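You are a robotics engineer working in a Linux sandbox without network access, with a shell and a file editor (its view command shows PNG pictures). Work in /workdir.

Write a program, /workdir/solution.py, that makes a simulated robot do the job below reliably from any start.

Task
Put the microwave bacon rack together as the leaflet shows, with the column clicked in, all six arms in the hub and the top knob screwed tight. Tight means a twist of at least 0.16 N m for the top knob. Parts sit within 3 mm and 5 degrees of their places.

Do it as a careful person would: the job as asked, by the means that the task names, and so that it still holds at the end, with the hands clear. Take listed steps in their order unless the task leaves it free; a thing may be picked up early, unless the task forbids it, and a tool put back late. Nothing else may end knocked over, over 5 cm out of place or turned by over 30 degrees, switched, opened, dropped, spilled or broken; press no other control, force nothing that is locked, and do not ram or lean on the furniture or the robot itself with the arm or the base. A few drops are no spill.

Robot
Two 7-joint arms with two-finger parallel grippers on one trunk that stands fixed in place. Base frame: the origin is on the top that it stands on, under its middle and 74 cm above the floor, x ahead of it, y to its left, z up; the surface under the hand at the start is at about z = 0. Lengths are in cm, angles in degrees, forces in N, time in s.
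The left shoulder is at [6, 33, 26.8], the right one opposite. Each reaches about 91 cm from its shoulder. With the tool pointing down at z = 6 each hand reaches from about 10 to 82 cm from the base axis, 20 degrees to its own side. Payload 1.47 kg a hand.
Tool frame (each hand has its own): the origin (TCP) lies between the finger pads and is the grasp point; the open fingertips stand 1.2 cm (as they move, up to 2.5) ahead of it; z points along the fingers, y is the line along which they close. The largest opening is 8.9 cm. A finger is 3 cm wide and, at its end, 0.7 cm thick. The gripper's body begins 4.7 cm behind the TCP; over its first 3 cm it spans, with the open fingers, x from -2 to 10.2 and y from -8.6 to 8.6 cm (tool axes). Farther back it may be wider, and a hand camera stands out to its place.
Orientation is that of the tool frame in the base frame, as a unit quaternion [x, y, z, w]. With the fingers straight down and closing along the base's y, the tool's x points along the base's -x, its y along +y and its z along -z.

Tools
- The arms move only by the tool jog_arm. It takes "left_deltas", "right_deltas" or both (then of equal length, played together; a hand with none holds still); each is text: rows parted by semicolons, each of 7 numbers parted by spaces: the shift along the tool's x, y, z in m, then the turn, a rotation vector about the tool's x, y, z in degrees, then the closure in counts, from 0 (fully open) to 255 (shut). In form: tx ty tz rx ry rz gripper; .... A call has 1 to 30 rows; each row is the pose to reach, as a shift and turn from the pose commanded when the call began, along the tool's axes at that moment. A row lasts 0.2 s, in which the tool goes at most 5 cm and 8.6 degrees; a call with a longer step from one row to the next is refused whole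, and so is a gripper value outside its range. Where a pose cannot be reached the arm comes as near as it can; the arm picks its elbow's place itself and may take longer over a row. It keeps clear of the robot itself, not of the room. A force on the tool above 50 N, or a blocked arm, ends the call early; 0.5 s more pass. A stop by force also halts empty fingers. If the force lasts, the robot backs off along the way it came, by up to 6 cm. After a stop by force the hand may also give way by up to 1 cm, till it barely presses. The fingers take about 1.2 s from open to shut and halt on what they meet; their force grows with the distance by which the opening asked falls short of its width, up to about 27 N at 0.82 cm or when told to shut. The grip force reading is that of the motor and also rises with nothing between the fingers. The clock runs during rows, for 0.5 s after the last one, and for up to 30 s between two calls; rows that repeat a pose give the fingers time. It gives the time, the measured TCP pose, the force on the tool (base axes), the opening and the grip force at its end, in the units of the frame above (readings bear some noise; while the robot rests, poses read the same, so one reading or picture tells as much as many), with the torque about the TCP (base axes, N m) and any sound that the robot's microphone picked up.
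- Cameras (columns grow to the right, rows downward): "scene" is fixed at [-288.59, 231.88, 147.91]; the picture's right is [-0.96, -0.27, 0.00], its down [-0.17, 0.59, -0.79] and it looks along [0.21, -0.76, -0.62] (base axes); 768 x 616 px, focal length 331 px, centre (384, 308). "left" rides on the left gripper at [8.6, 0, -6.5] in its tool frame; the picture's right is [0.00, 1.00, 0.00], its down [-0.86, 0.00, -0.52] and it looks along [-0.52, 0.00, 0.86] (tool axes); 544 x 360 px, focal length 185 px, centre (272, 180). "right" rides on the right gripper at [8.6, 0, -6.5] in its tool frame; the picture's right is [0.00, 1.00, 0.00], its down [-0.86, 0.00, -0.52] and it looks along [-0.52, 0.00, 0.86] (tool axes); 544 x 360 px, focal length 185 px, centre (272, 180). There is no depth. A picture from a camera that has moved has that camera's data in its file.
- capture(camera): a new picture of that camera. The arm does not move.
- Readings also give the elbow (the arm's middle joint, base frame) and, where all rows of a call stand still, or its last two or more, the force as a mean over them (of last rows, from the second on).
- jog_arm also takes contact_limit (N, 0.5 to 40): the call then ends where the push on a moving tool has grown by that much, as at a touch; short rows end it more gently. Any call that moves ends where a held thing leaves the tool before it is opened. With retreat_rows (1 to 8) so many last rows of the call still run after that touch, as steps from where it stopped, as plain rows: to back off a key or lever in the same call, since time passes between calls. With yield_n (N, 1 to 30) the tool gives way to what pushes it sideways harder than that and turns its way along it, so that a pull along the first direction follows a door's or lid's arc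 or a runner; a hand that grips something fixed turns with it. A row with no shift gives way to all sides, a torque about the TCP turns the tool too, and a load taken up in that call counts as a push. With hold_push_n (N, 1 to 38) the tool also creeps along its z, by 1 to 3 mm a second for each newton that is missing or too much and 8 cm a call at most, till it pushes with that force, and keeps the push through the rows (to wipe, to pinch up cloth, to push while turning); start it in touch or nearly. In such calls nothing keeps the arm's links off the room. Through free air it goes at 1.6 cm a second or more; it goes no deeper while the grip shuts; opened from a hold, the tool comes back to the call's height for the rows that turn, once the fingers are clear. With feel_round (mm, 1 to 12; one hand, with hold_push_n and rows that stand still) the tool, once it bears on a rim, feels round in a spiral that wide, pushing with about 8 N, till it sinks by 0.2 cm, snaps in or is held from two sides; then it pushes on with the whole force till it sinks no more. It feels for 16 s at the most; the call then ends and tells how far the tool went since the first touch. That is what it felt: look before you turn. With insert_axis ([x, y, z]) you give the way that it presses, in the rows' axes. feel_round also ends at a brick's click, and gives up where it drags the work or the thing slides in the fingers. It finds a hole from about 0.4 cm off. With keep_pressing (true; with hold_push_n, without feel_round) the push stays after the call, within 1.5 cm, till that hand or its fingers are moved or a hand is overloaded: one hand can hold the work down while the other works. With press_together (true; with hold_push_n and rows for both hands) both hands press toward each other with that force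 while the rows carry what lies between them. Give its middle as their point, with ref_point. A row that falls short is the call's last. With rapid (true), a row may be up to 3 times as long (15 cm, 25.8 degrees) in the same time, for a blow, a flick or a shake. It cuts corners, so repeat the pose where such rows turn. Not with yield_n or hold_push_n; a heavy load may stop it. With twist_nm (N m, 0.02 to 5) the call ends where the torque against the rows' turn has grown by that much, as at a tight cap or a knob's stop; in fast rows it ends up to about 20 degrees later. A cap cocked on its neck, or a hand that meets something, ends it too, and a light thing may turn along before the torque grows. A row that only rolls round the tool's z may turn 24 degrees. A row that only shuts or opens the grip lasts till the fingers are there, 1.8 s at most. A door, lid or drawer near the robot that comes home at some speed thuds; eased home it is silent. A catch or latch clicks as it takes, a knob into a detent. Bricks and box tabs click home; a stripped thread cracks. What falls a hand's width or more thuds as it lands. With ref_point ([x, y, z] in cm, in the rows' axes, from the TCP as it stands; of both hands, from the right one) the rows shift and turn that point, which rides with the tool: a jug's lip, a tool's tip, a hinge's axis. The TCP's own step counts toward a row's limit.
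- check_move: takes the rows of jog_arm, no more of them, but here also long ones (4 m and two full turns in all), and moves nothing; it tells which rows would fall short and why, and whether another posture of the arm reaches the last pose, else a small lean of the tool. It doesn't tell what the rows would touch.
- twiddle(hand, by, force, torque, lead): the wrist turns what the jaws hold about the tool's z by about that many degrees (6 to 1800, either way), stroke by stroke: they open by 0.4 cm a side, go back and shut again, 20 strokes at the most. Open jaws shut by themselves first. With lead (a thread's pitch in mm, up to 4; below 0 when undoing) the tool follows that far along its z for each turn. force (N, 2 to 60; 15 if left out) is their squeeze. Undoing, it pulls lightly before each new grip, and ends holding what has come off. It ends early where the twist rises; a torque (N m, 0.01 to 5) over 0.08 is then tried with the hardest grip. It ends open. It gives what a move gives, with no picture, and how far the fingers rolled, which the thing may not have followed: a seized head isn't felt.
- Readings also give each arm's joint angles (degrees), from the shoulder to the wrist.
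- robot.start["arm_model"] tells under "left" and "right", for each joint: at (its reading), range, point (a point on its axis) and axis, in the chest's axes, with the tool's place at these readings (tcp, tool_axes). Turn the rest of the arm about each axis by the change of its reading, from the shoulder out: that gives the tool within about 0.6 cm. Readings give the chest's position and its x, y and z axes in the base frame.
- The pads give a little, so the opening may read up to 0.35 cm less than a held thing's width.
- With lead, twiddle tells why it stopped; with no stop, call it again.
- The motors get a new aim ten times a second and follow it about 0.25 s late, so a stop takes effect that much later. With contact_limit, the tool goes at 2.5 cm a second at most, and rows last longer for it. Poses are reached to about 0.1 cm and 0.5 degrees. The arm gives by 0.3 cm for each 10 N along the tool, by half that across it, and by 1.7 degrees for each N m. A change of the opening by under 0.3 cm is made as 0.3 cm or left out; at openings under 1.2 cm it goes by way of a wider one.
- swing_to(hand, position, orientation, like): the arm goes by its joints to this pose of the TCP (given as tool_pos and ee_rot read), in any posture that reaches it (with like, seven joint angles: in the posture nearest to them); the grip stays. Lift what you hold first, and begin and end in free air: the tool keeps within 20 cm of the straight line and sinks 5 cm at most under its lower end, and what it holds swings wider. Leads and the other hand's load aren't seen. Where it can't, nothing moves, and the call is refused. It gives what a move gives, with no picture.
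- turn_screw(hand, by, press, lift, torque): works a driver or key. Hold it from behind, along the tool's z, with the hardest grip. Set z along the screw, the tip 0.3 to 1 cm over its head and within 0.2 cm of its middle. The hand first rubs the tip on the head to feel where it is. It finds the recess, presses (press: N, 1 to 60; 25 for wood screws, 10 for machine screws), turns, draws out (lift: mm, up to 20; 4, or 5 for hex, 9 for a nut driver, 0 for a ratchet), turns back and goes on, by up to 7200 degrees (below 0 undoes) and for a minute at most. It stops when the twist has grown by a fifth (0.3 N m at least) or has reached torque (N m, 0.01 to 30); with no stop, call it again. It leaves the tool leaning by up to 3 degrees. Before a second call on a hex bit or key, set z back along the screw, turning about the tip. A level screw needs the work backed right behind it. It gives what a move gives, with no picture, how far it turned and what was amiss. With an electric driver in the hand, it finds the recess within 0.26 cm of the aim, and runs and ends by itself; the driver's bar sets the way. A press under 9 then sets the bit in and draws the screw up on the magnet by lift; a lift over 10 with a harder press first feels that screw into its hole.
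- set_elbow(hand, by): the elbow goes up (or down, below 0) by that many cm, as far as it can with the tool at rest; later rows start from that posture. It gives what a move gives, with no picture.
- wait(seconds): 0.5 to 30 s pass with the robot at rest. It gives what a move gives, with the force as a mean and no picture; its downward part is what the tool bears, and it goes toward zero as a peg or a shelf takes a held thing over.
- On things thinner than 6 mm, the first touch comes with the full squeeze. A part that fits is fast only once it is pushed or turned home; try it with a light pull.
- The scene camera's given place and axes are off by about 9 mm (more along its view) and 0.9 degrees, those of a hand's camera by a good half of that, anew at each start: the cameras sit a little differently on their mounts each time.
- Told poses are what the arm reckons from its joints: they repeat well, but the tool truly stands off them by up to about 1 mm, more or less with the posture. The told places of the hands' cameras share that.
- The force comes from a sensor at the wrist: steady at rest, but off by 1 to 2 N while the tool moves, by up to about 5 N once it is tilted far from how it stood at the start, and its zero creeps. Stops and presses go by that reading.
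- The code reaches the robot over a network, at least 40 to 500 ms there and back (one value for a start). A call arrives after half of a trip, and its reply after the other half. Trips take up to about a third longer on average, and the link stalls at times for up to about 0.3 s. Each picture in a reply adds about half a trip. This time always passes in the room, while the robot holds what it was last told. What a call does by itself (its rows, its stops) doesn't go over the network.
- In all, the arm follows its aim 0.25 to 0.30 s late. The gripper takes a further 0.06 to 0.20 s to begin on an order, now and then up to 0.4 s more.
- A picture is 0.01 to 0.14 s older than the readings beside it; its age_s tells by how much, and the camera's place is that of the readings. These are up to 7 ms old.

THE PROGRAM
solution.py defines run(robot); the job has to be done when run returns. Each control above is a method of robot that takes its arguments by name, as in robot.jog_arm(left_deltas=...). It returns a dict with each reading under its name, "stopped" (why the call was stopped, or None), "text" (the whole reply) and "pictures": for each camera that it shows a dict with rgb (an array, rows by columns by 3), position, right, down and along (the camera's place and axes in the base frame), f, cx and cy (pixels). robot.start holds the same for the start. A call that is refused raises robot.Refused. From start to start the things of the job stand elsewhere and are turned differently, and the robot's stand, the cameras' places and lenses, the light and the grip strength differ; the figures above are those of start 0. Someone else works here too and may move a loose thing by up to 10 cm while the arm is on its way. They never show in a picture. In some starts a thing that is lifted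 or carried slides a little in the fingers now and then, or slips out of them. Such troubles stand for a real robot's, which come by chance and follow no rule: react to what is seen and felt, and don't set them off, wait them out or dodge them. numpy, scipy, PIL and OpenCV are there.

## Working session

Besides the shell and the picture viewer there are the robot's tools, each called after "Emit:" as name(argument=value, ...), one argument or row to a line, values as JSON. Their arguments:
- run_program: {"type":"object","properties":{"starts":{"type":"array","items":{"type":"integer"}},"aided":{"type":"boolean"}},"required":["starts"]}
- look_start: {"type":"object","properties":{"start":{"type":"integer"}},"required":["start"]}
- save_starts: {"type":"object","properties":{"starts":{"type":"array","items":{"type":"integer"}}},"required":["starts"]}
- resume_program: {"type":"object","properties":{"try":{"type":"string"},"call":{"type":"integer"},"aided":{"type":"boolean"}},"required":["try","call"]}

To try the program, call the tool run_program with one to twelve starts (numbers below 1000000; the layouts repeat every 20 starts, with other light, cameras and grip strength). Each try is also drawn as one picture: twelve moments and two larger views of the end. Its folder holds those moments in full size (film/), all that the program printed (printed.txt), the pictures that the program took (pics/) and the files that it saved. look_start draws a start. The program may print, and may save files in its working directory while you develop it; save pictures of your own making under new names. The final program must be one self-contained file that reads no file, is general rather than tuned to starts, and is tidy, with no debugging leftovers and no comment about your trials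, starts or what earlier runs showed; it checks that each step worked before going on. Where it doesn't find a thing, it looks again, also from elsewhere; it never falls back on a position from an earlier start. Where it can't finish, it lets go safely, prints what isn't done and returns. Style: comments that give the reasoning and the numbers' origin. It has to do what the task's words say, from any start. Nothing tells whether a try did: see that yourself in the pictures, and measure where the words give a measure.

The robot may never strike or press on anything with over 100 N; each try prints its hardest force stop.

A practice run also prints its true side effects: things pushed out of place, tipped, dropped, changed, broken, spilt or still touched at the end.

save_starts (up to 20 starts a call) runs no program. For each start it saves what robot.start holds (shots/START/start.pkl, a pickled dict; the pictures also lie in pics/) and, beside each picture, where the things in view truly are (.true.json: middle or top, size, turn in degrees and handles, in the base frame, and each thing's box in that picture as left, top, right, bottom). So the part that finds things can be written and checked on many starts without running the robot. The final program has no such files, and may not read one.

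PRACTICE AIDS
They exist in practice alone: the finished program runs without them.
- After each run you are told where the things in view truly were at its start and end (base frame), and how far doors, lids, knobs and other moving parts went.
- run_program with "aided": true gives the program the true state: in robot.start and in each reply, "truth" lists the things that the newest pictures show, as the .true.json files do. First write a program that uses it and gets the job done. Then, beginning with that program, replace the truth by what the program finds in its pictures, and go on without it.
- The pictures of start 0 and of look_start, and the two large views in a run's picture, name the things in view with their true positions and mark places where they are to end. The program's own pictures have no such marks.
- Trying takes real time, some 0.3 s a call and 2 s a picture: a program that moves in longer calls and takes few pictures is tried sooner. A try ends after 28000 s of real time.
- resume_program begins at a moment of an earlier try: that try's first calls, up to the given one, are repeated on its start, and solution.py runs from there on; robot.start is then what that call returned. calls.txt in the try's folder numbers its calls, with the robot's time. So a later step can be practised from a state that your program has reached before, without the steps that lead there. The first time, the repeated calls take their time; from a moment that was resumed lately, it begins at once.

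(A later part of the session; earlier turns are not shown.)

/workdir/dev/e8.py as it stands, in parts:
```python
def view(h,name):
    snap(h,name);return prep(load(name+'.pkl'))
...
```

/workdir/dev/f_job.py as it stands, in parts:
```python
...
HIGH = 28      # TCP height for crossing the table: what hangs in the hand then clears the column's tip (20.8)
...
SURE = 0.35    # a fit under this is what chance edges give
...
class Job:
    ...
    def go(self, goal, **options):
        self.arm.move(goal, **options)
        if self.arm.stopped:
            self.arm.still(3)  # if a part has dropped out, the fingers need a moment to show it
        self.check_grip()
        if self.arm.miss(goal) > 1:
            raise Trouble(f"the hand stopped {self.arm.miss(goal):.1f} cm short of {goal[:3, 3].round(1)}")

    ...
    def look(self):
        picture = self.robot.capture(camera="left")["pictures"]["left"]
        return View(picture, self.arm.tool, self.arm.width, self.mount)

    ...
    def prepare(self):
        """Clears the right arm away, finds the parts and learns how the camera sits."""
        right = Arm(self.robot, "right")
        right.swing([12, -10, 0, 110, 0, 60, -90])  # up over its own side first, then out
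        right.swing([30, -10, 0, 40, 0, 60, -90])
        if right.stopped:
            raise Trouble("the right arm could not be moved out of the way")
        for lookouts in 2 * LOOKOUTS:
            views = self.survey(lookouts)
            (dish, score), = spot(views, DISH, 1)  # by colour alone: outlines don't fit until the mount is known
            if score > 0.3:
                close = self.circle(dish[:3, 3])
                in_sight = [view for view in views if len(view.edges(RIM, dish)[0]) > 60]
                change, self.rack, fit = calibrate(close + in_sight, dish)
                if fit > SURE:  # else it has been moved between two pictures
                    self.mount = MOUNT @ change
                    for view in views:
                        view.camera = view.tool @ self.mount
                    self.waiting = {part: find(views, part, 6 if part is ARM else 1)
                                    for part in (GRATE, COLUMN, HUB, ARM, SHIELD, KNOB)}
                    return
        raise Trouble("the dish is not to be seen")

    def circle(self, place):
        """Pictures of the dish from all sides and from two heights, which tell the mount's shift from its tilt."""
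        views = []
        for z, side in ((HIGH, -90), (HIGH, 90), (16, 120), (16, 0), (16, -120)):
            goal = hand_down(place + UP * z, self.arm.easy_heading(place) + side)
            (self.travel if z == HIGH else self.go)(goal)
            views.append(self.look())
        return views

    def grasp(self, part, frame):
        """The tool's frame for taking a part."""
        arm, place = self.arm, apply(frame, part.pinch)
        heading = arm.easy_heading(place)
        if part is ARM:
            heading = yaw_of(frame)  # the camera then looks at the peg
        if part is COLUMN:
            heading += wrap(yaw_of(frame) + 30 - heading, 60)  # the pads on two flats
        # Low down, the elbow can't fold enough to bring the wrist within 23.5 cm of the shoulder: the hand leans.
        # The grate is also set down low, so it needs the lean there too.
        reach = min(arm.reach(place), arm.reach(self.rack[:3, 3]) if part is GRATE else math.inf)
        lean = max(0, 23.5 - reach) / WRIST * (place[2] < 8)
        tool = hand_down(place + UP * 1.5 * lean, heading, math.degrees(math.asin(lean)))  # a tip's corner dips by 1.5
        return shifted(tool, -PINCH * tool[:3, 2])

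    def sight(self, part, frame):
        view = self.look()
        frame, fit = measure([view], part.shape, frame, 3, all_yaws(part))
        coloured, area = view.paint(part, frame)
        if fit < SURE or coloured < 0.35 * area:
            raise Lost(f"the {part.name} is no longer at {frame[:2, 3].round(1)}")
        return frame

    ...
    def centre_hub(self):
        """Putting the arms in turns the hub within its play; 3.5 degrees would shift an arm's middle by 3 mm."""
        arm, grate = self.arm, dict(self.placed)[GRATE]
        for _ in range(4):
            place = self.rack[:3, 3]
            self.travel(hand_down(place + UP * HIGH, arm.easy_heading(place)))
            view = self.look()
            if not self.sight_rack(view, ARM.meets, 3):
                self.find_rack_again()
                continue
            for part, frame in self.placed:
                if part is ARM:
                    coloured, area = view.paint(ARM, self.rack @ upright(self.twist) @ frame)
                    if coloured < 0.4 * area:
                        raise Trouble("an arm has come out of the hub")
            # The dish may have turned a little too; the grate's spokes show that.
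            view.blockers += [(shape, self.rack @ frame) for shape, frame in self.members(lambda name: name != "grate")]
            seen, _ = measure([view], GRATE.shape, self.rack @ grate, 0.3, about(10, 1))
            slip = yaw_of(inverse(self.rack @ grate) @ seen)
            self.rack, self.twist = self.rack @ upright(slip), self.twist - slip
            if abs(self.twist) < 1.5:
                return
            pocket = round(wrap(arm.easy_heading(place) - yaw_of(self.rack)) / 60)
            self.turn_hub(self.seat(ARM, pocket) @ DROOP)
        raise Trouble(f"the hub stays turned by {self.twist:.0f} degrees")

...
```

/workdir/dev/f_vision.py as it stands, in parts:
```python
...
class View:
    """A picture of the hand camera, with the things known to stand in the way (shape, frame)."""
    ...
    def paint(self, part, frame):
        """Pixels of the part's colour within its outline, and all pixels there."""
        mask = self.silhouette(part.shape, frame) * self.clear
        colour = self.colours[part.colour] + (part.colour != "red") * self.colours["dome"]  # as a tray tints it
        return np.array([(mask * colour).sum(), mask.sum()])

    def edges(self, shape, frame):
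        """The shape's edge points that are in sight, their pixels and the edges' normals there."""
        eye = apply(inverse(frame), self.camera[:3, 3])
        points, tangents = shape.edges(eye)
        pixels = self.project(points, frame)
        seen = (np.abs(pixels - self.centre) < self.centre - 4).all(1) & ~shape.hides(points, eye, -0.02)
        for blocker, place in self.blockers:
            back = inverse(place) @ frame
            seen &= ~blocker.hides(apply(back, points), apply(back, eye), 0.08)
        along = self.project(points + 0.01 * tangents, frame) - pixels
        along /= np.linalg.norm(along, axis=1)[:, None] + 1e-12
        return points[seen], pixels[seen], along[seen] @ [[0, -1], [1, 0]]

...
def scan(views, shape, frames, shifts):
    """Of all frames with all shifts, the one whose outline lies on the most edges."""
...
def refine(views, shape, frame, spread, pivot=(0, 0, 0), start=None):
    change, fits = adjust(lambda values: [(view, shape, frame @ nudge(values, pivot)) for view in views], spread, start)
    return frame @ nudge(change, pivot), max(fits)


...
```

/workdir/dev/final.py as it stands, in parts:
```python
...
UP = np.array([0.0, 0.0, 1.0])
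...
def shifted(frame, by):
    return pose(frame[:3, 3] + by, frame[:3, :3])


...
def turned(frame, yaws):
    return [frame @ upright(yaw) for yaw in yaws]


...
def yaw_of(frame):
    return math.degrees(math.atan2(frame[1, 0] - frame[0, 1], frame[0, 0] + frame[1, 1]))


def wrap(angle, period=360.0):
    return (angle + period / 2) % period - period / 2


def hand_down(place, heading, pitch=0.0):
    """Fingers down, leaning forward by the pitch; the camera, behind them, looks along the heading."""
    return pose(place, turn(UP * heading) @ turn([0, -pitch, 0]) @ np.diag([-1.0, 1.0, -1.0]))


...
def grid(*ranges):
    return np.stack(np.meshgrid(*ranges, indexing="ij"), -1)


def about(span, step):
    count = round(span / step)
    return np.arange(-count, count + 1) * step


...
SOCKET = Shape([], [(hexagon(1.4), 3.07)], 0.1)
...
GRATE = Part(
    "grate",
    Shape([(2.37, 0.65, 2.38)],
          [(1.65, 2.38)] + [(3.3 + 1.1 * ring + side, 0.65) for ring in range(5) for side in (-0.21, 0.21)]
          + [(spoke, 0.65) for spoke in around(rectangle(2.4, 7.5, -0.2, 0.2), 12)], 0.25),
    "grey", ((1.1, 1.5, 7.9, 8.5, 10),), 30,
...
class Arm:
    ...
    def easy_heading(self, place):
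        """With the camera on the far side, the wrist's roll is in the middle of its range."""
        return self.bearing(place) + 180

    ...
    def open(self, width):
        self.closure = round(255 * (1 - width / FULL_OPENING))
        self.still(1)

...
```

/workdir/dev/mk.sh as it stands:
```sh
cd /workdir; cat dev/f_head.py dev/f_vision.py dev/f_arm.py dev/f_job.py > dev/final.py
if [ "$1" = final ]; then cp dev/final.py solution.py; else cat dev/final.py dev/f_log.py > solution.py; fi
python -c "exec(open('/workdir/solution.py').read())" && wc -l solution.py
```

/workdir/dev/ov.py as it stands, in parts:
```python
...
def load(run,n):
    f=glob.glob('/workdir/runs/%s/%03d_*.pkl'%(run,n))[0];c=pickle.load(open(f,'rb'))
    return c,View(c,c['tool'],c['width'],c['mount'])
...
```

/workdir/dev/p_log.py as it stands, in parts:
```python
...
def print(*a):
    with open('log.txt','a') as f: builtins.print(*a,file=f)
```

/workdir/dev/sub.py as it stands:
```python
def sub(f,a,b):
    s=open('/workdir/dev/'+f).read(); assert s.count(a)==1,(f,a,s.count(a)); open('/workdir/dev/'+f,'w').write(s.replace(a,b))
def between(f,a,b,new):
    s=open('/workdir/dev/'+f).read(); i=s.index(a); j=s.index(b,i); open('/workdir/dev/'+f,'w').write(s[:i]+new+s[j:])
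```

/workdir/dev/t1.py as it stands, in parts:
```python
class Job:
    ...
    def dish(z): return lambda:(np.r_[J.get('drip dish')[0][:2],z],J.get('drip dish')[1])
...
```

```bash
cd /workdir; export OMP_NUM_THREADS=1 OPENBLAS_NUM_THREADS=1; python - <<'E'
exec(open('dev/sub.py').read())
sub('f_vision.py','''    def edges(self, shape, frame):
        """The shape's''','''    def shows(self, part, frame, fit):
        """A part that is there has 0.35 or more as its fit times its share of colour; an empty place, under 0.18."""
        coloured, area = self.paint(part, frame)
        return fit * coloured > 0.23 * area

    def edges(self, shape, frame):
        """The shape's''')
sub('f_job.py','''        coloured, area = view.paint(part, frame)
        if fit < SURE or coloured < 0.35 * area:
''','''        if not view.shows(part, frame, fit):
''')
sub('f_job.py','''        coloured, area = view.paint(part, frame)
        if fit < SURE or coloured < 0.25 * area:
''','''        if not view.shows(part, frame, fit):
''')
E
sh dev/mk.sh; cat > dev/r15.py <<'E'
exec(open('/workdir/dev/ov.py').read())
import os,re
for run in sorted(os.listdir('runs')):
    if run[:3]<'021' or not os.path.exists('runs/%s/050_sight.pkl'%run) and not glob.glob('runs/%s/05*.pkl'%run): continue
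    fs=sorted(glob.glob('runs/%s/*.pkl'%run));cs=[pickle.load(open(f,'rb')) for f in fs]
    def T(c,n):
        t=[x for x in c['truth'] if x['name']==n];return t[0] if t else None
    ins=[c for c in cs if c['name']=='inspect'];c=ins[0]
    v=View(c,c['tool'],c['width'],c['mount'])
    f=scan([v],SOCKET,turned(c['rack'],[0]),grid(about(.2,.05),about(.2,.05),[0]));f,fit=refine([v],SOCKET,f,(.2,.2,0,0,0,30))
    ty=T(c,'drip dish')['yaw']
    s='%s dish yaw err %.1f close %.1f (%.2f)'%(run[-2:],wrap(yaw_of(c['rack'])-ty,60),wrap(yaw_of(f)-ty,60),fit)
    for c in (ins[0],ins[1],ins[-3],cs[-1]):
        d,g=T(c,'drip dish'),T(c,'round grate')
        if d and g: s+=' | %s %.0f'%((np.array(g['centre'])-d['centre'])[:2],wrap(g['yaw']-d['yaw'],30))
    c=cs[-1];h=T(c,'rack hub');col=T(c,'rack column')
    print(s,'hub',h and wrap(h['yaw']-d['yaw'],60),'col',col and wrap(col['yaw']-d['yaw'],60),'est %.1f'%c['twist'])
E
python dev/r15.py
```

```text
1208 solution.py
t0 dish yaw err 0.1 close -0.3 (1.00) | [0.1 0. ] 0 | [0.1 0. ] 0 | [0.1 0. ] 0 | [0.1 0. ] 0 hub 1.0 col 0.0 est 1.4
21 dish yaw err -0.2 close 1.0 (1.00) | [-0.1  0. ] -1 | [-0.1  0. ] -1 | [-0.1  0. ] -1 | [-0.1  0.1] -1 hub 0.0 col 0.0 est -0.2
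22 dish yaw err 0.3 close -1.0 (1.00) | [-0.1  0.1] 0 | [-0.1  0.1] 0 | [-0.1  0.1] 0 | [-0.1  0.1] 1 hub 0.0 col 2.0 est -0.8
23 dish yaw err -1.0 close 0.5 (1.00) | [0.1 0. ] -2 | [0.1 0. ] -2 | [0.2 0. ] -1 | [0.2 0. ] -1 hub -1.0 col 0.0 est -0.6
24 dish yaw err 0.0 close -0.4 (1.00) | [ 0.1 -0.1] 0 | [ 0.1 -0.1] 0 | [ 0.1 -0.1] 0 | [0.1 0. ] 1 hub 1.0 col 1.0 est -0.0
26 dish yaw err -0.8 close -0.9 (1.00) | [0.  0.1] -1 | [0.  0.1] -1 | [0.  0.1] -1 | [0. 0.] 0 hub -1.0 col 0.0 est -1.0
27 dish yaw err -1.2 close 0.0 (1.00) | [-0.1  0.1] -1 | [-0.1  0.1] -1 | [-0.1  0.1] -1 | [-0.2  0. ] -2 hub -3.0 col -1.0 est -1.4
28 dish yaw err -0.1 close 0.7 (1.00) | [0. 0.] 0 | [0. 0.] 0 | [0. 0.] 0 | [0. 0.] 0 hub 0.0 col 0.0 est 0.1
23 dish yaw err 0.6 close -0.2 (1.00) | [0.1 0. ] 0 | [0.1 0. ] 0 | [0.1 0. ] 0 | [ 0.1 -0.1] 0 hub 0.0 col 0.0 est -0.0
25 dish yaw err -0.1 close -0.1 (1.00) | [ 0.2 -0.1] 1 | [ 0.2 -0.1] 1 | [ 0.1 -0.1] 1 | [0.2 0. ] 0 hub 0.0 col 0.0 est 0.1
29 dish yaw err 0.1 close 0.0 (1.00) | [ 0.  -0.1] 0 | [ 0.1 -0.1] 0 | [ 0.1 -0.1] 0 | [ 0.1 -0.2] 0 hub 1.0 col 0.0 est 1.0
30 dish yaw err -0.2 close -0.9 (1.00) | [0.1 0. ] 0 | [0.1 0. ] 0 | [0.1 0. ] 0 | [0.1 0. ] 0 hub -1.0 col 0.0 est -0.4
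31 dish yaw err -1.1 close 0.6 (1.00) | [ 0.1 -0.1] -1 | [ 0.1 -0.1] -1 | [ 0.1 -0.1] -1 | [ 0.1 -0.1] -1 hub -1.0 col -1.0 est -0.2
32 dish yaw err 1.2 close 1.5 (1.00) | [0. 0.] 1 | [0. 0.] 1 | [0. 0.] 1 | [-0.1  0.1] 1 hub 0.0 col 1.0 est -1.0
33 dish yaw err -0.7 close -0.8 (1.00) | [0.1 0. ] -1 | [0.1 0. ] -1 | [0.1 0. ] -1 | [ 0.1 -0.1] -1 hub -2.0 col -1.0 est -0.9
34 dish yaw err -0.2 close -0.2 (1.00) | [-0.1  0.1] 0 | [-0.1  0. ] 0 | [-0.1  0. ] 0 | [-0.1  0.1] -1 hub 0.0 col 0.0 est 0.5
35 dish yaw err 0.2 close 0.1 (1.00) | [0.1 0. ] 1 | [0.1 0. ] 1 | [0.1 0. ] 1 | [0.1 0. ] 0 hub 0.0 col 0.0 est 0.0
36 dish yaw err 0.2 close 0.4 (1.00) | [0.1 0.1] 0 | [0.1 0.1] 0 | [0.1 0.1] 0 | [0.1 0.1] -1 hub 0.0 col 0.0 est -0.4
38 dish yaw err 1.6 close 0.3 (1.00) | [0. 0.] 1 | [0.1 0. ] 1 | [0.1 0. ] 1 | [0.1 0. ] 1 hub 2.0 col 1.0 est 1.1
```

```bash
cd /workdir; python - <<'E'
exec(open('dev/sub.py').read())
between('f_job.py','    def circle(self, place):','    def grasp(','''    def circle(self, dish):
        """Pictures of the dish from all sides and from three heights, which tell the mount's shift from its tilt."""
        place, views = dish[:3, 3], []
        for z, side in ((HIGH, -90), (HIGH, 90), (16, 120), (16, -120), (16, 0)):
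            goal = hand_down(place + UP * z, self.arm.easy_heading(place) + side)
            (self.travel if z == HIGH else self.go)(goal)
            views.append(self.look())
        self.go(shifted(self.grasp(GRATE, dish), UP * 4))  # near enough to see how the socket's hexagon is turned
        return views + [self.look()]

''')
sub('f_job.py','''                close = self.circle(dish[:3, 3])
''','''                self.rack = dish
                close = self.circle(dish)
''')
sub('f_job.py','''            if abs(self.twist) < 1.5:
                return
''','''            if abs(self.twist) < 1 + 0.5 * attempt:
                return
''')
sub('f_job.py','''        arm, grate = self.arm, dict(self.placed)[GRATE]
        for _ in range(4):''','''        arm, grate = self.arm, dict(self.placed)[GRATE]
        for attempt in range(4):''')
E
grep -n "for z, side" -A3 dev/f_job.py; sh dev/mk.sh
```

```text
137:        for z, side in ((HIGH, -90), (HIGH, 90), (16, 120), (16, -120), (16, 0)):
138-            goal = hand_down(place + UP * z, self.arm.easy_heading(place) + side)
139-            (self.travel if z == HIGH else self.go)(goal)
140-            views.append(self.look())
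1210 solution.py
```

```bash
cd /workdir; python - <<'E'
exec(open('dev/sub.py').read())
sub('f_job.py','((HIGH, -90), (HIGH, 90), (16, 120), (16, -120), (16, 0))','((HIGH, -120), (16, -120), (HIGH, 120), (16, 120), (16, 0))')
E
sh dev/mk.sh
```

```text
1210 solution.py
```

Emit:
run_program(
  starts=[37,39,40,41,42,43,44,45,46,47,48,49],
)

```text
start 37: the program ran to its end; ended at 831 s after 447 calls; force stops 0; side effects: none; picture: runs/025_start37/film.png
truly, at the start (base frame, cm): drip dish middle [22.8, 13.5, 1.5], turned 78.0 degrees; round grate middle [30.1, 47.8, 1.6], turned -86.0 degrees; rack arm middle [37.2, -25.4, 2.1], turned -84.0 degrees; rack arm middle [33.3, -25.8, 2.1], turned -84.0 degrees; rack arm middle [29.3, -26.3, 2.1], turned -84.0 degrees; splatter shield middle [25.8, -12.2, 2.5], turned -84.0 degrees; rack column middle [36.1, 33.5, 10.4], turned -86.0 degrees; bacon rack leaflet middle [56.1, 14.9, 13.3], turned -93.0 degrees; second bacon rack tray middle [26.3, -16.8, 1.0], turned -84.0 degrees
truly, at the end (base frame, cm): drip dish middle [22.9, 13.4, 1.5], turned 78.0 degrees; round grate middle [22.9, 13.4, 2.0], turned -162.0 degrees; rack hub middle [22.9, 13.4, 15.8], turned -163.0 degrees; rack arm middle [27.6, 14.9, 16.0], turned 17.0 degrees; rack arm middle [26.4, 10.1, 16.0], turned -43.0 degrees; rack arm middle [19.3, 16.8, 16.0], turned 137.0 degrees; rack arm middle [24.0, 18.2, 16.0], turned 77.0 degrees; rack arm middle [18.1, 12.0, 16.0], turned -163.0 degrees; rack arm middle [21.8, 8.6, 16.0], turned -103.0 degrees; splatter shield middle [22.9, 13.4, 17.6], turned -67.0 degrees; top knob middle [22.9, 13.4, 21.1], turned 164.0 degrees; bacon rack leaflet middle [56.1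, 14.9, 13.3], turned -93.0 degrees; first bacon rack tray middle [26.8, 42.3, 1.3], turned -86.0 degrees; second bacon rack tray middle [26.3, -16.8, 1.0], turned -84.0 degrees
The rack is together and the knob is tight.

start 39: the program ran to its end; ended at 684 s after 441 calls; force stops 0; side effects: none; picture: runs/025_start39/film.png
truly, at the start (base frame, cm): drip dish middle [22.4, 18.1, 1.5], turned 79.0 degrees; round grate middle [31.8, 52.4, 1.6], turned -94.0 degrees; rack hub middle [25.3, 38.8, 2.2], turned -94.0 degrees; rack arm middle [36.5, -19.7, 2.1], turned -91.0 degrees; rack arm middle [32.5, -19.7, 2.1], turned -91.0 degrees; rack arm middle [28.5, -19.6, 2.1], turned -91.0 degrees; splatter shield middle [26.6, -5.3, 2.5], turned -91.0 degrees; rack column middle [35.7, 37.3, 10.4], turned -94.0 degrees; bacon rack leaflet middle [54.7, 19.2, 13.3], turned -91.0 degrees; second bacon rack tray middle [26.6, -9.9, 1.0], turned -91.0 degrees; first bacon rack tray middle [27.9, 47.4, 1.3], turned -94.0 degrees
truly, at the end (base frame, cm): drip dish middle [22.4, 18.0, 1.5], turned 79.0 degrees; round grate middle [22.4, 17.9, 2.0], turned -161.0 degrees; rack hub middle [22.4, 18.0, 15.8], turned -161.0 degrees; rack arm middle [26.1, 14.8, 16.0], turned -41.0 degrees; rack arm middle [18.7, 21.2, 16.0], turned 139.0 degrees; rack arm middle [23.3, 22.8, 16.0], turned 79.0 degrees; rack arm middle [17.8, 16.3, 16.0], turned -161.0 degrees; rack arm middle [27.1, 19.6, 16.0], turned 19.0 degrees; rack arm middle [21.5, 13.1, 16.0], turned -101.0 degrees; splatter shield middle [22.4, 18.0, 17.6], turned -72.0 degrees; top knob middle [22.4, 18.0, 21.1], turned 150.0 degrees; bacon rack leaflet middle [54.7, 19.2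, 13.3], turned -91.0 degrees; second bacon rack tray middle [26.6, -9.9, 1.0], turned -91.0 degrees; first bacon rack tray middle [27.9, 47.4, 1.3], turned -94.0 degrees
The rack is together and the knob is tight.

start 40: the program ran to its end; ended at 651 s after 452 calls; force stops 0; side effects: none; picture: runs/025_start40/film.png
truly, at the start (base frame, cm): drip dish middle [32.9, 23.4, 1.5], turned 82.0 degrees; round grate middle [35.0, 57.1, 1.6], turned -88.0 degrees; rack hub middle [29.8, 42.9, 2.2], turned -88.0 degrees; rack arm middle [44.2, -19.0, 2.1], turned -89.0 degrees; rack arm middle [40.2, -19.1, 2.1], turned -89.0 degrees; rack arm middle [36.2, -19.1, 2.1], turned -89.0 degrees; rack arm middle [32.2, -19.1, 2.1], turned -89.0 degrees; splatter shield middle [34.1, -4.8, 2.5], turned -89.0 degrees; rack column middle [40.3, 42.5, 10.4], turned -88.0 degrees; bacon rack leaflet middle [58.5, 29.1, 13.3], turned -84.0 degrees; second bacon rack tray middle [34.1, -9.4, 1.0], turned -89.0 degrees; first bacon rack tray middle [31.5, 51.7, 1.3], turned -88.0 degrees
truly, at the end (base frame, cm): drip dish middle [33.0, 23.4, 1.5], turned 82.0 degrees; round grate middle [32.9, 23.5, 2.0], turned -158.0 degrees; rack hub middle [33.0, 23.4, 15.8], turned -157.0 degrees; rack arm middle [28.5, 21.5, 16.0], turned -157.0 degrees; rack arm middle [36.9, 20.4, 16.0], turned -37.0 degrees; rack arm middle [29.1, 26.4, 16.0], turned 143.0 degrees; rack arm middle [37.5, 25.3, 16.0], turned 23.0 degrees; rack arm middle [33.6, 28.3, 16.0], turned 83.0 degrees; rack arm middle [32.4, 18.5, 16.0], turned -97.0 degrees; splatter shield middle [32.9, 23.4, 17.6], turned -56.0 degrees; rack column middle [33.0, 23.4, 10.8], turned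 -98.0 degrees; top knob middle [33.0, 23.4, 21.1], turned -178.0 degrees; bacon rack leaflet middle [58.5, 29.1, 13.3], turned -84.0 degrees; first bacon rack tray middle [31.5, 51.7, 1.3], turned -88.0 degrees; second bacon rack tray middle [34.1, -9.4, 1.0], turned -89.0 degrees
The rack is together and the knob is tight.

start 41: the program ran to its end; ended at 777 s after 470 calls; force stops 0; side effects: none; picture: runs/025_start41/film.png
truly, at the start (base frame, cm): drip dish middle [33.2, 19.9, 1.5], turned -81.0 degrees; round grate middle [31.1, 53.7, 1.7], turned -90.0 degrees; rack arm middle [36.7, -18.5, 2.1], turned -81.0 degrees; rack arm middle [32.8, -19.2, 2.1], turned -81.0 degrees; rack arm middle [28.8, -19.8, 2.1], turned -81.0 degrees; rack arm middle [24.9, -20.4, 2.1], turned -81.0 degrees; rack arm middle [20.9, -21.1, 2.1], turned -81.0 degrees; splatter shield middle [24.5, -6.0, 2.5], turned -81.0 degrees; rack column middle [36.0, 39.0, 10.4], turned -90.0 degrees; bacon rack leaflet middle [56.4, 31.5, 13.3], turned -90.0 degrees; second bacon rack tray middle [25.3, -10.6, 1.0], turned -81.0 degrees; first bacon rack tray middle [27.5, 48.5, 1.3], turned -90.0 degrees
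truly, at the end (base frame, cm): drip dish middle [33.3, 19.8, 1.5], turned -81.0 degrees; round grate middle [33.2, 19.9, 2.0], turned -141.0 degrees; rack hub middle [33.3, 19.8, 15.8], turned -141.0 degrees; rack arm middle [37.2, 22.9, 16.0], turned 39.0 degrees; rack arm middle [29.5, 16.7, 16.0], turned -141.0 degrees; rack arm middle [34.1, 15.0, 16.0], turned -81.0 degrees; rack arm middle [37.9, 18.1, 16.0], turned -21.0 degrees; rack arm middle [32.6, 24.7, 16.0], turned 99.0 degrees; rack arm middle [28.7, 21.7, 16.0], turned 159.0 degrees; splatter shield middle [33.3, 19.9, 17.6], turned -42.0 degrees; rack column middle [33.3, 19.8, 10.8], turned -141.0 degrees; top knob middle [33.3, 19.8, 21.1], turned 171.0 degrees; bacon rack leaflet middle [56.4, 31.5, 13.3], turned -90.0 degrees; first bacon rack tray middle [27.5, 48.5, 1.3], turned -90.0 degrees; second bacon rack tray middle [25.3, -10.6, 1.0], turned -81.0 degrees
The rack is together and the knob is tight.

start 42: the program ran to its end; ended at 353 s after 202 calls; force stops 0; side effects: none; picture: runs/025_start42/film.png
truly, at the start (base frame, cm): drip dish middle [36.5, 19.9, 1.5], turned 0.0 degrees; round grate middle [36.1, 53.7, 1.7], turned -90.0 degrees; rack hub middle [30.5, 39.7, 2.2], turned -90.0 degrees; rack arm middle [42.9, -18.8, 2.1], turned -94.0 degrees; rack arm middle [38.9, -18.5, 2.1], turned -94.0 degrees; rack arm middle [34.9, -18.2, 2.1], turned -94.0 degrees; rack arm middle [31.0, -18.0, 2.1], turned -94.0 degrees; rack arm middle [27.0, -17.7, 2.1], turned -94.0 degrees; splatter shield middle [33.9, -3.8, 2.5], turned -94.0 degrees; rack column middle [41.0, 39.0, 10.4], turned -90.0 degrees; bacon rack leaflet middle [60.9, 20.7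, 13.3], turned -89.0 degrees; second bacon rack tray middle [33.6, -8.4, 1.0], turned -94.0 degrees; first bacon rack tray middle [32.5, 48.5, 1.3], turned -90.0 degrees
truly, at the end (base frame, cm): drip dish middle [36.5, 19.9, 1.5], turned 0.0 degrees; round grate middle [36.5, 19.9, 2.0], turned -137.0 degrees; rack hub middle [30.5, 39.7, 2.2], turned -90.0 degrees; rack arm middle [27.0, -17.7, 2.1], turned -94.0 degrees; rack arm middle [23.0, -17.5, 2.1], turned -94.0 degrees; splatter shield middle [33.9, -3.8, 2.5], turned -94.0 degrees; rack column middle [40.8, 38.9, 10.4], turned -93.0 degrees; top knob middle [23.3, 46.5, 1.8], turned -90.0 degrees; first bacon rack tray middle [32.5, 48.5, 1.3], turned -90.0 degrees; bacon rack leaflet middle [60.9, 20.7, 13.3], turned -89.0 degrees
Stopped: the column does not go home. Not done: the column, the hub, arm 1, arm 2, arm 3, arm 4, arm 5, arm 6, centring the hub, the shield, the knob, tightening the knob.

start 43: the program ran to its end; ended at 965 s after 594 calls; force stops 0; side effects: none; picture: runs/025_start43/film.png
truly, at the start (base frame, cm): drip dish middle [31.5, 20.4, 1.5], turned -82.0 degrees; round grate middle [30.5, 53.4, 1.6], turned -91.0 degrees; rack hub middle [24.7, 39.5, 2.2], turned -91.0 degrees; rack arm middle [38.2, -17.7, 2.1], turned -82.0 degrees; rack arm middle [34.2, -18.3, 2.1], turned -82.0 degrees; rack arm middle [30.3, -18.9, 2.1], turned -82.0 degrees; rack arm middle [26.3, -19.5, 2.1], turned -82.0 degrees; rack arm middle [22.4, -20.1, 2.1], turned -82.0 degrees; splatter shield middle [26.2, -5.0, 2.5], turned -82.0 degrees; rack column middle [35.2, 38.7, 10.4], turned -91.0 degrees; bacon rack leaflet middle [54.9, 23.5, 13.3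], turned -87.0 degrees; second bacon rack tray middle [26.9, -9.6, 1.0], turned -82.0 degrees
truly, at the end (base frame, cm): drip dish middle [23.8, 16.5, 1.5], turned -85.0 degrees; round grate middle [23.8, 16.3, 2.0], turned -177.0 degrees; rack hub middle [23.8, 16.5, 15.8], turned -147.0 degrees; rack arm middle [23.5, 21.4, 16.0], turned 93.0 degrees; rack arm middle [28.1, 14.2, 16.0], turned -27.0 degrees; rack arm middle [24.0, 11.6, 16.0], turned -87.0 degrees; rack arm middle [19.7, 13.7, 16.0], turned -147.0 degrees; rack arm middle [27.9, 19.2, 16.0], turned 33.0 degrees; rack arm middle [19.4, 18.7, 16.0], turned 153.0 degrees; splatter shield middle [23.8, 16.4, 17.6], turned -65.0 degrees; rack column middle [23.8, 16.5, 10.8], turned -147.0 degrees; top knob middle [23.8, 16.5, 21.1], turned 147.0 degrees; bacon rack leaflet middle [54.9, 23.5, 13.3], turned -87.0 degrees; second bacon rack tray middle [26.9, -9.6, 1.0], turned -82.0 degrees; first bacon rack tray middle [26.8, 48.3, 1.3], turned -91.0 degrees
The rack is together and the knob is tight.

start 44: the program ran to its end; ended at 639 s after 439 calls; force stops 0; side effects: none; picture: runs/025_start44/film.png
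truly, at the start (base frame, cm): drip dish middle [26.5, 24.6, 1.5], turned 104.0 degrees; round grate middle [36.1, 58.7, 1.7], turned -90.0 degrees; rack hub middle [30.5, 44.7, 2.2], turned -90.0 degrees; rack arm middle [43.1, -16.8, 2.1], turned -85.0 degrees; rack arm middle [39.1, -17.2, 2.1], turned -85.0 degrees; rack arm middle [35.1, -17.5, 2.1], turned -85.0 degrees; rack arm middle [31.1, -17.8, 2.1], turned -85.0 degrees; rack arm middle [27.1, -18.1, 2.1], turned -85.0 degrees; rack arm middle [23.1, -18.4, 2.1], turned -85.0 degrees; splatter shield middle [32.0, -3.4, 2.5], turned -85.0 degrees; rack column middle [41.0, 44.0, 10.4], turned -90.0 degrees; top knob middle [23.3, 51.5, 1.8], turned -90.0 degrees; bacon rack leaflet middle [60.9, 36.5, 13.3], turned -92.0 degrees; second bacon rack tray middle [32.3, -8.0, 1.0], turned -85.0 degrees; first bacon rack tray middle [32.5, 53.5, 1.3], turned -90.0 degrees
truly, at the end (base frame, cm): drip dish middle [26.6, 24.5, 1.5], turned 104.0 degrees; round grate middle [26.6, 24.5, 2.0], turned -167.0 degrees; rack hub middle [26.6, 24.5, 15.8], turned -136.0 degrees; rack arm middle [30.1, 28.0, 16.0], turned 44.0 degrees; rack arm middle [23.0, 21.1, 16.0], turned -136.0 degrees; rack arm middle [21.8, 25.9, 16.0], turned 164.0 degrees; rack arm middle [27.8, 19.7, 16.0], turned -76.0 degrees; rack arm middle [31.3, 23.1, 16.0], turned -16.0 degrees; rack arm middle [25.4, 29.3, 16.0], turned 104.0 degrees; splatter shield middle [26.5, 24.5, 17.6], turned -54.0 degrees; rack column middle [26.6, 24.5, 10.8], turned -136.0 degrees; top knob middle [26.6, 24.5, 21.1], turned 174.0 degrees; first bacon rack tray middle [32.4, 53.5, 1.3], turned -90.0 degrees; bacon rack leaflet middle [60.9,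 36.5, 13.3], turned -92.0 degrees; second bacon rack tray middle [32.3, -8.0, 1.0], turned -85.0 degrees
The rack is together and the knob is tight.

start 45: the program ran to its end; ended at 782 s after 451 calls; force stops 0; side effects: none; picture: runs/025_start45/film.png
truly, at the start (base frame, cm): drip dish middle [23.9, 24.8, 1.5], turned -76.0 degrees; round grate middle [26.1, 58.7, 1.7], turned -90.0 degrees; rack hub middle [20.5, 44.7, 2.2], turned -90.0 degrees; rack arm middle [33.6, -13.2, 2.1], turned -85.0 degrees; rack arm middle [29.6, -13.6, 2.1], turned -85.0 degrees; rack arm middle [25.6, -14.0, 2.1], turned -85.0 degrees; rack arm middle [21.6, -14.4, 2.1], turned -85.0 degrees; splatter shield middle [22.3, 0.1, 2.5], turned -85.0 degrees; rack column middle [31.0, 44.0, 10.4], turned -90.0 degrees; bacon rack leaflet middle [50.3, 24.9, 13.3], turned -91.0 degrees; second bacon rack tray middle [22.7, -4.5, 1.0], turned -85.0 degrees
truly, at the end (base frame, cm): drip dish middle [24.0, 24.7, 1.5], turned -76.0 degrees; round grate middle [24.1, 24.7, 2.0], turned -166.0 degrees; rack hub middle [24.0, 24.8, 15.8], turned -136.0 degrees; rack arm middle [20.4, 21.4, 16.0], turned -136.0 degrees; rack arm middle [19.3, 26.2, 16.0], turned 164.0 degrees; rack arm middle [27.5, 28.2, 16.0], turned 44.0 degrees; rack arm middle [28.7, 23.4, 16.0], turned -16.0 degrees; rack arm middle [22.8, 29.6, 16.0], turned 104.0 degrees; rack arm middle [25.2, 20.0, 16.0], turned -76.0 degrees; splatter shield middle [24.0, 24.8, 17.6], turned -46.0 degrees; rack column middle [24.0, 24.7, 10.8], turned -136.0 degrees; top knob middle [24.0, 24.7, 21.1], turned 150.0 degrees; bacon rack leaflet middle [50.3, 24.9, 13.3], turned -91.0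 degrees; first bacon rack tray middle [22.5, 53.4, 1.3], turned -90.0 degrees; second bacon rack tray middle [22.7, -4.5, 1.0], turned -85.0 degrees
The rack is together and the knob is tight.

start 46: the program ran to its end; ended at 693 s after 471 calls; force stops 0; side effects: none; picture: runs/025_start46/film.png
truly, at the start (base frame, cm): drip dish middle [36.6, 22.9, 1.5], turned 170.0 degrees; round grate middle [36.6, 55.3, 1.6], turned -91.0 degrees; rack hub middle [30.8, 41.4, 2.1], turned -91.0 degrees; rack arm middle [40.6, -16.1, 2.1], turned -82.0 degrees; rack arm middle [36.7, -16.7, 2.1], turned -82.0 degrees; rack arm middle [32.7, -17.2, 2.1], turned -82.0 degrees; rack arm middle [28.7, -17.8, 2.1], turned -82.0 degrees; rack arm middle [24.8, -18.4, 2.1], turned -82.0 degrees; rack arm middle [20.8, -19.0, 2.1], turned -82.0 degrees; splatter shield middle [28.6, -3.4, 2.5], turned -82.0 degrees; rack column middle [41.3, 40.5, 10.4], turned -91.0 degrees; top knob middle [23.7, 48.3, 1.8], turned -91.0 degrees; bacon rack leaflet middle [60.9, 30.4, 13.3], turned -91.0 degrees; second bacon rack tray middle [29.3, -7.9, 1.0], turned -82.0 degrees; first bacon rack tray middle [32.9, 50.1, 1.3], turned -91.0 degrees
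truly, at the end (base frame, cm): drip dish middle [36.7, 22.8, 1.5], turned 170.0 degrees; round grate middle [36.7, 22.9, 2.0], turned -160.0 degrees; rack hub middle [36.7, 22.8, 15.8], turned -129.0 degrees; rack arm middle [34.9, 27.4, 16.0], turned 111.0 degrees; rack arm middle [41.5, 22.1, 16.0], turned -9.0 degrees; rack arm middle [33.6, 19.0, 16.0], turned -129.0 degrees; rack arm middle [39.8, 26.7, 16.0], turned 51.0 degrees; rack arm middle [31.8, 23.6, 16.0], turned 171.0 degrees; rack arm middle [38.5, 18.2, 16.0], turned -69.0 degrees; splatter shield middle [36.6, 22.9, 17.6], turned -43.0 degrees; rack column middle [36.7, 22.8, 10.8], turned -129.0 degrees; top knob middle [36.7, 22.8, 21.1], turned -179.0 degrees; bacon rack leaflet middle [60.9, 30.4, 13.3], turned -91.0 degrees; first bacon rack tray middle [32.9, 50.1, 1.3], turned -91.0 degrees; second bacon rack tray middle [29.3, -7.9, 1.0], turned -82.0 degrees
The rack is together and the knob is tight.

start 47: the program ran to its end; ended at 677 s after 440 calls; force stops 0; side effects: none; picture: runs/025_start47/film.png
truly, at the start (base frame, cm): drip dish middle [36.2, 22.7, 1.5], turned -176.0 degrees; round grate middle [34.6, 56.1, 1.6], turned -83.0 degrees; rack hub middle [30.7, 41.6, 2.1], turned -83.0 degrees; rack arm middle [40.2, -18.0, 2.1], turned -103.0 degrees; rack arm middle [36.3, -17.2, 2.1], turned -103.0 degrees; rack arm middle [32.4, -16.3, 2.1], turned -103.0 degrees; rack arm middle [28.5, -15.4, 2.1], turned -103.0 degrees; rack arm middle [24.6, -14.5, 2.1], turned -103.0 degrees; splatter shield middle [33.7, -1.9, 2.5], turned -103.0 degrees; rack column middle [41.2, 42.1, 10.4], turned -83.0 degrees; top knob middle [22.7, 47.4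, 1.8], turned -83.0 degrees; bacon rack leaflet middle [59.9, 24.9, 13.3], turned -90.0 degrees; second bacon rack tray middle [32.6, -6.4, 1.0], turned -103.0 degrees; first bacon rack tray middle [31.6, 50.5, 1.3], turned -83.0 degrees
truly, at the end (base frame, cm): drip dish middle [36.3, 22.7, 1.5], turned -176.0 degrees; round grate middle [36.2, 22.7, 2.0], turned -146.0 degrees; rack hub middle [36.3, 22.7, 15.8], turned -116.0 degrees; rack arm middle [39.1, 18.6, 16.0], turned -56.0 degrees; rack arm middle [41.2, 23.0, 16.0], turned 4.0 degrees; rack arm middle [38.5, 27.1, 16.0], turned 64.0 degrees; rack arm middle [34.1, 18.3, 16.0], turned -116.0 degrees; rack arm middle [31.4, 22.4, 16.0], turned -176.0 degrees; rack arm middle [33.6, 26.8, 16.0], turned 124.0 degrees; splatter shield middle [36.3, 22.7, 17.6], turned -71.0 degrees; rack column middle [36.3, 22.7, 10.8], turned -116.0 degrees; top knob middle [36.3, 22.7, 21.1], turned -173.0 degrees; bacon rack leaflet middle [59.9, 24.9, 13.3], turned -90.0 degrees; first bacon rack tray middle [31.6, 50.4, 1.3], turned -83.0 degrees; second bacon rack tray middle [32.6, -6.4, 1.0], turned -103.0 degrees
The rack is together and the knob is tight.

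start 48: the program ran to its end; ended at 720 s after 452 calls; force stops 0; side effects: none; picture: runs/025_start48/film.png
truly, at the start (base frame, cm): drip dish middle [30.0, 22.7, 1.5], turned -90.0 degrees; round grate middle [31.1, 53.7, 1.7], turned -90.0 degrees; rack hub middle [25.5, 39.7, 2.2], turned -90.0 degrees; rack arm middle [38.7, -20.4, 2.1], turned -82.0 degrees; rack arm middle [34.7, -20.9, 2.1], turned -82.0 degrees; rack arm middle [30.8, -21.4, 2.1], turned -82.0 degrees; rack arm middle [26.8, -22.0, 2.1], turned -82.0 degrees; rack arm middle [22.8, -22.5, 2.1], turned -82.0 degrees; splatter shield middle [26.9, -7.5, 2.5], turned -82.0 degrees; rack column middle [36.0, 39.0, 10.4], turned -90.0 degrees; bacon rack leaflet middle [56.0, 23.2, 13.3], turned -92.0 degrees; second bacon rack tray middle [27.5, -12.1, 1.0], turned -82.0 degrees
truly, at the end (base frame, cm): drip dish middle [30.1, 22.7, 1.5], turned -90.0 degrees; round grate middle [30.1, 22.7, 2.0], turned -151.0 degrees; rack hub middle [30.1, 22.8, 15.8], turned -150.0 degrees; rack arm middle [34.3, 20.3, 16.0], turned -30.0 degrees; rack arm middle [25.8, 25.2, 16.0], turned 150.0 degrees; rack arm middle [25.8, 20.3, 16.0], turned -150.0 degrees; rack arm middle [34.3, 25.2, 16.0], turned 30.0 degrees; rack arm middle [30.1, 27.7, 16.0], turned 90.0 degrees; rack arm middle [30.1, 17.8, 16.0], turned -90.0 degrees; splatter shield middle [30.1, 22.8, 17.6], turned -45.0 degrees; rack column middle [30.1, 22.7, 10.8], turned -90.0 degrees; top knob middle [30.1, 22.7, 21.1], turned 176.0 degrees; bacon rack leaflet middle [56.0, 23.2, 13.3], turned -92.0 degrees; first bacon rack tray middle [27.4, 48.5, 1.3], turned -90.0 degrees
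The rack is together and the knob is tight.

start 49: the program ran to its end; ended at 779 s after 531 calls; force stops 0; side effects: none; picture: runs/025_start49/film.png
truly, at the start (base frame, cm): drip dish middle [28.2, 19.2, 1.5], turned 0.0 degrees; round grate middle [30.3, 51.9, 1.6], turned -91.0 degrees; rack arm middle [38.2, -20.9, 2.1], turned -94.0 degrees; rack arm middle [34.2, -20.7, 2.1], turned -94.0 degrees; rack arm middle [30.2, -20.4, 2.1], turned -94.0 degrees; rack arm middle [26.2, -20.2, 2.1], turned -94.0 degrees; splatter shield middle [29.1, -6.0, 2.5], turned -94.0 degrees; rack column middle [34.9, 37.1, 10.4], turned -91.0 degrees; bacon rack leaflet middle [55.3, 22.1, 13.3], turned -86.0 degrees; second bacon rack tray middle [28.8, -10.6, 1.0], turned -94.0 degrees; first bacon rack tray middle [26.6, 46.8, 1.3], turned -91.0 degrees
truly, at the end (base frame, cm): drip dish middle [34.3, 13.7, 1.5], turned 0.0 degrees; round grate middle [34.3, 13.8, 2.0], turned -156.0 degrees; rack hub middle [34.3, 13.7, 15.8], turned -125.0 degrees; rack arm middle [29.4, 14.2, 16.0], turned 175.0 degrees; rack arm middle [32.2, 18.2, 16.0], turned 115.0 degrees; rack arm middle [36.4, 9.3, 16.0], turned -65.0 degrees; rack arm middle [37.2, 17.8, 16.0], turned 55.0 degrees; rack arm middle [31.5, 9.7, 16.0], turned -125.0 degrees; rack arm middle [39.2, 13.3, 16.0], turned -5.0 degrees; splatter shield middle [34.3, 13.7, 17.6], turned -70.0 degrees; rack column middle [34.3, 13.7, 10.8], turned -121.0 degrees; top knob middle [34.3, 13.7, 21.1], turned 158.0 degrees; bacon rack leaflet middle [55.3, 22.1, 13.3], turned -86.0 degrees; second bacon rack tray middle [28.8, -10.6, 1.0], turned -94.0 degrees; first bacon rack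 tray middle [26.6, 46.8, 1.3], turned -91.0 degrees
The rack is together and the knob is tight.
```

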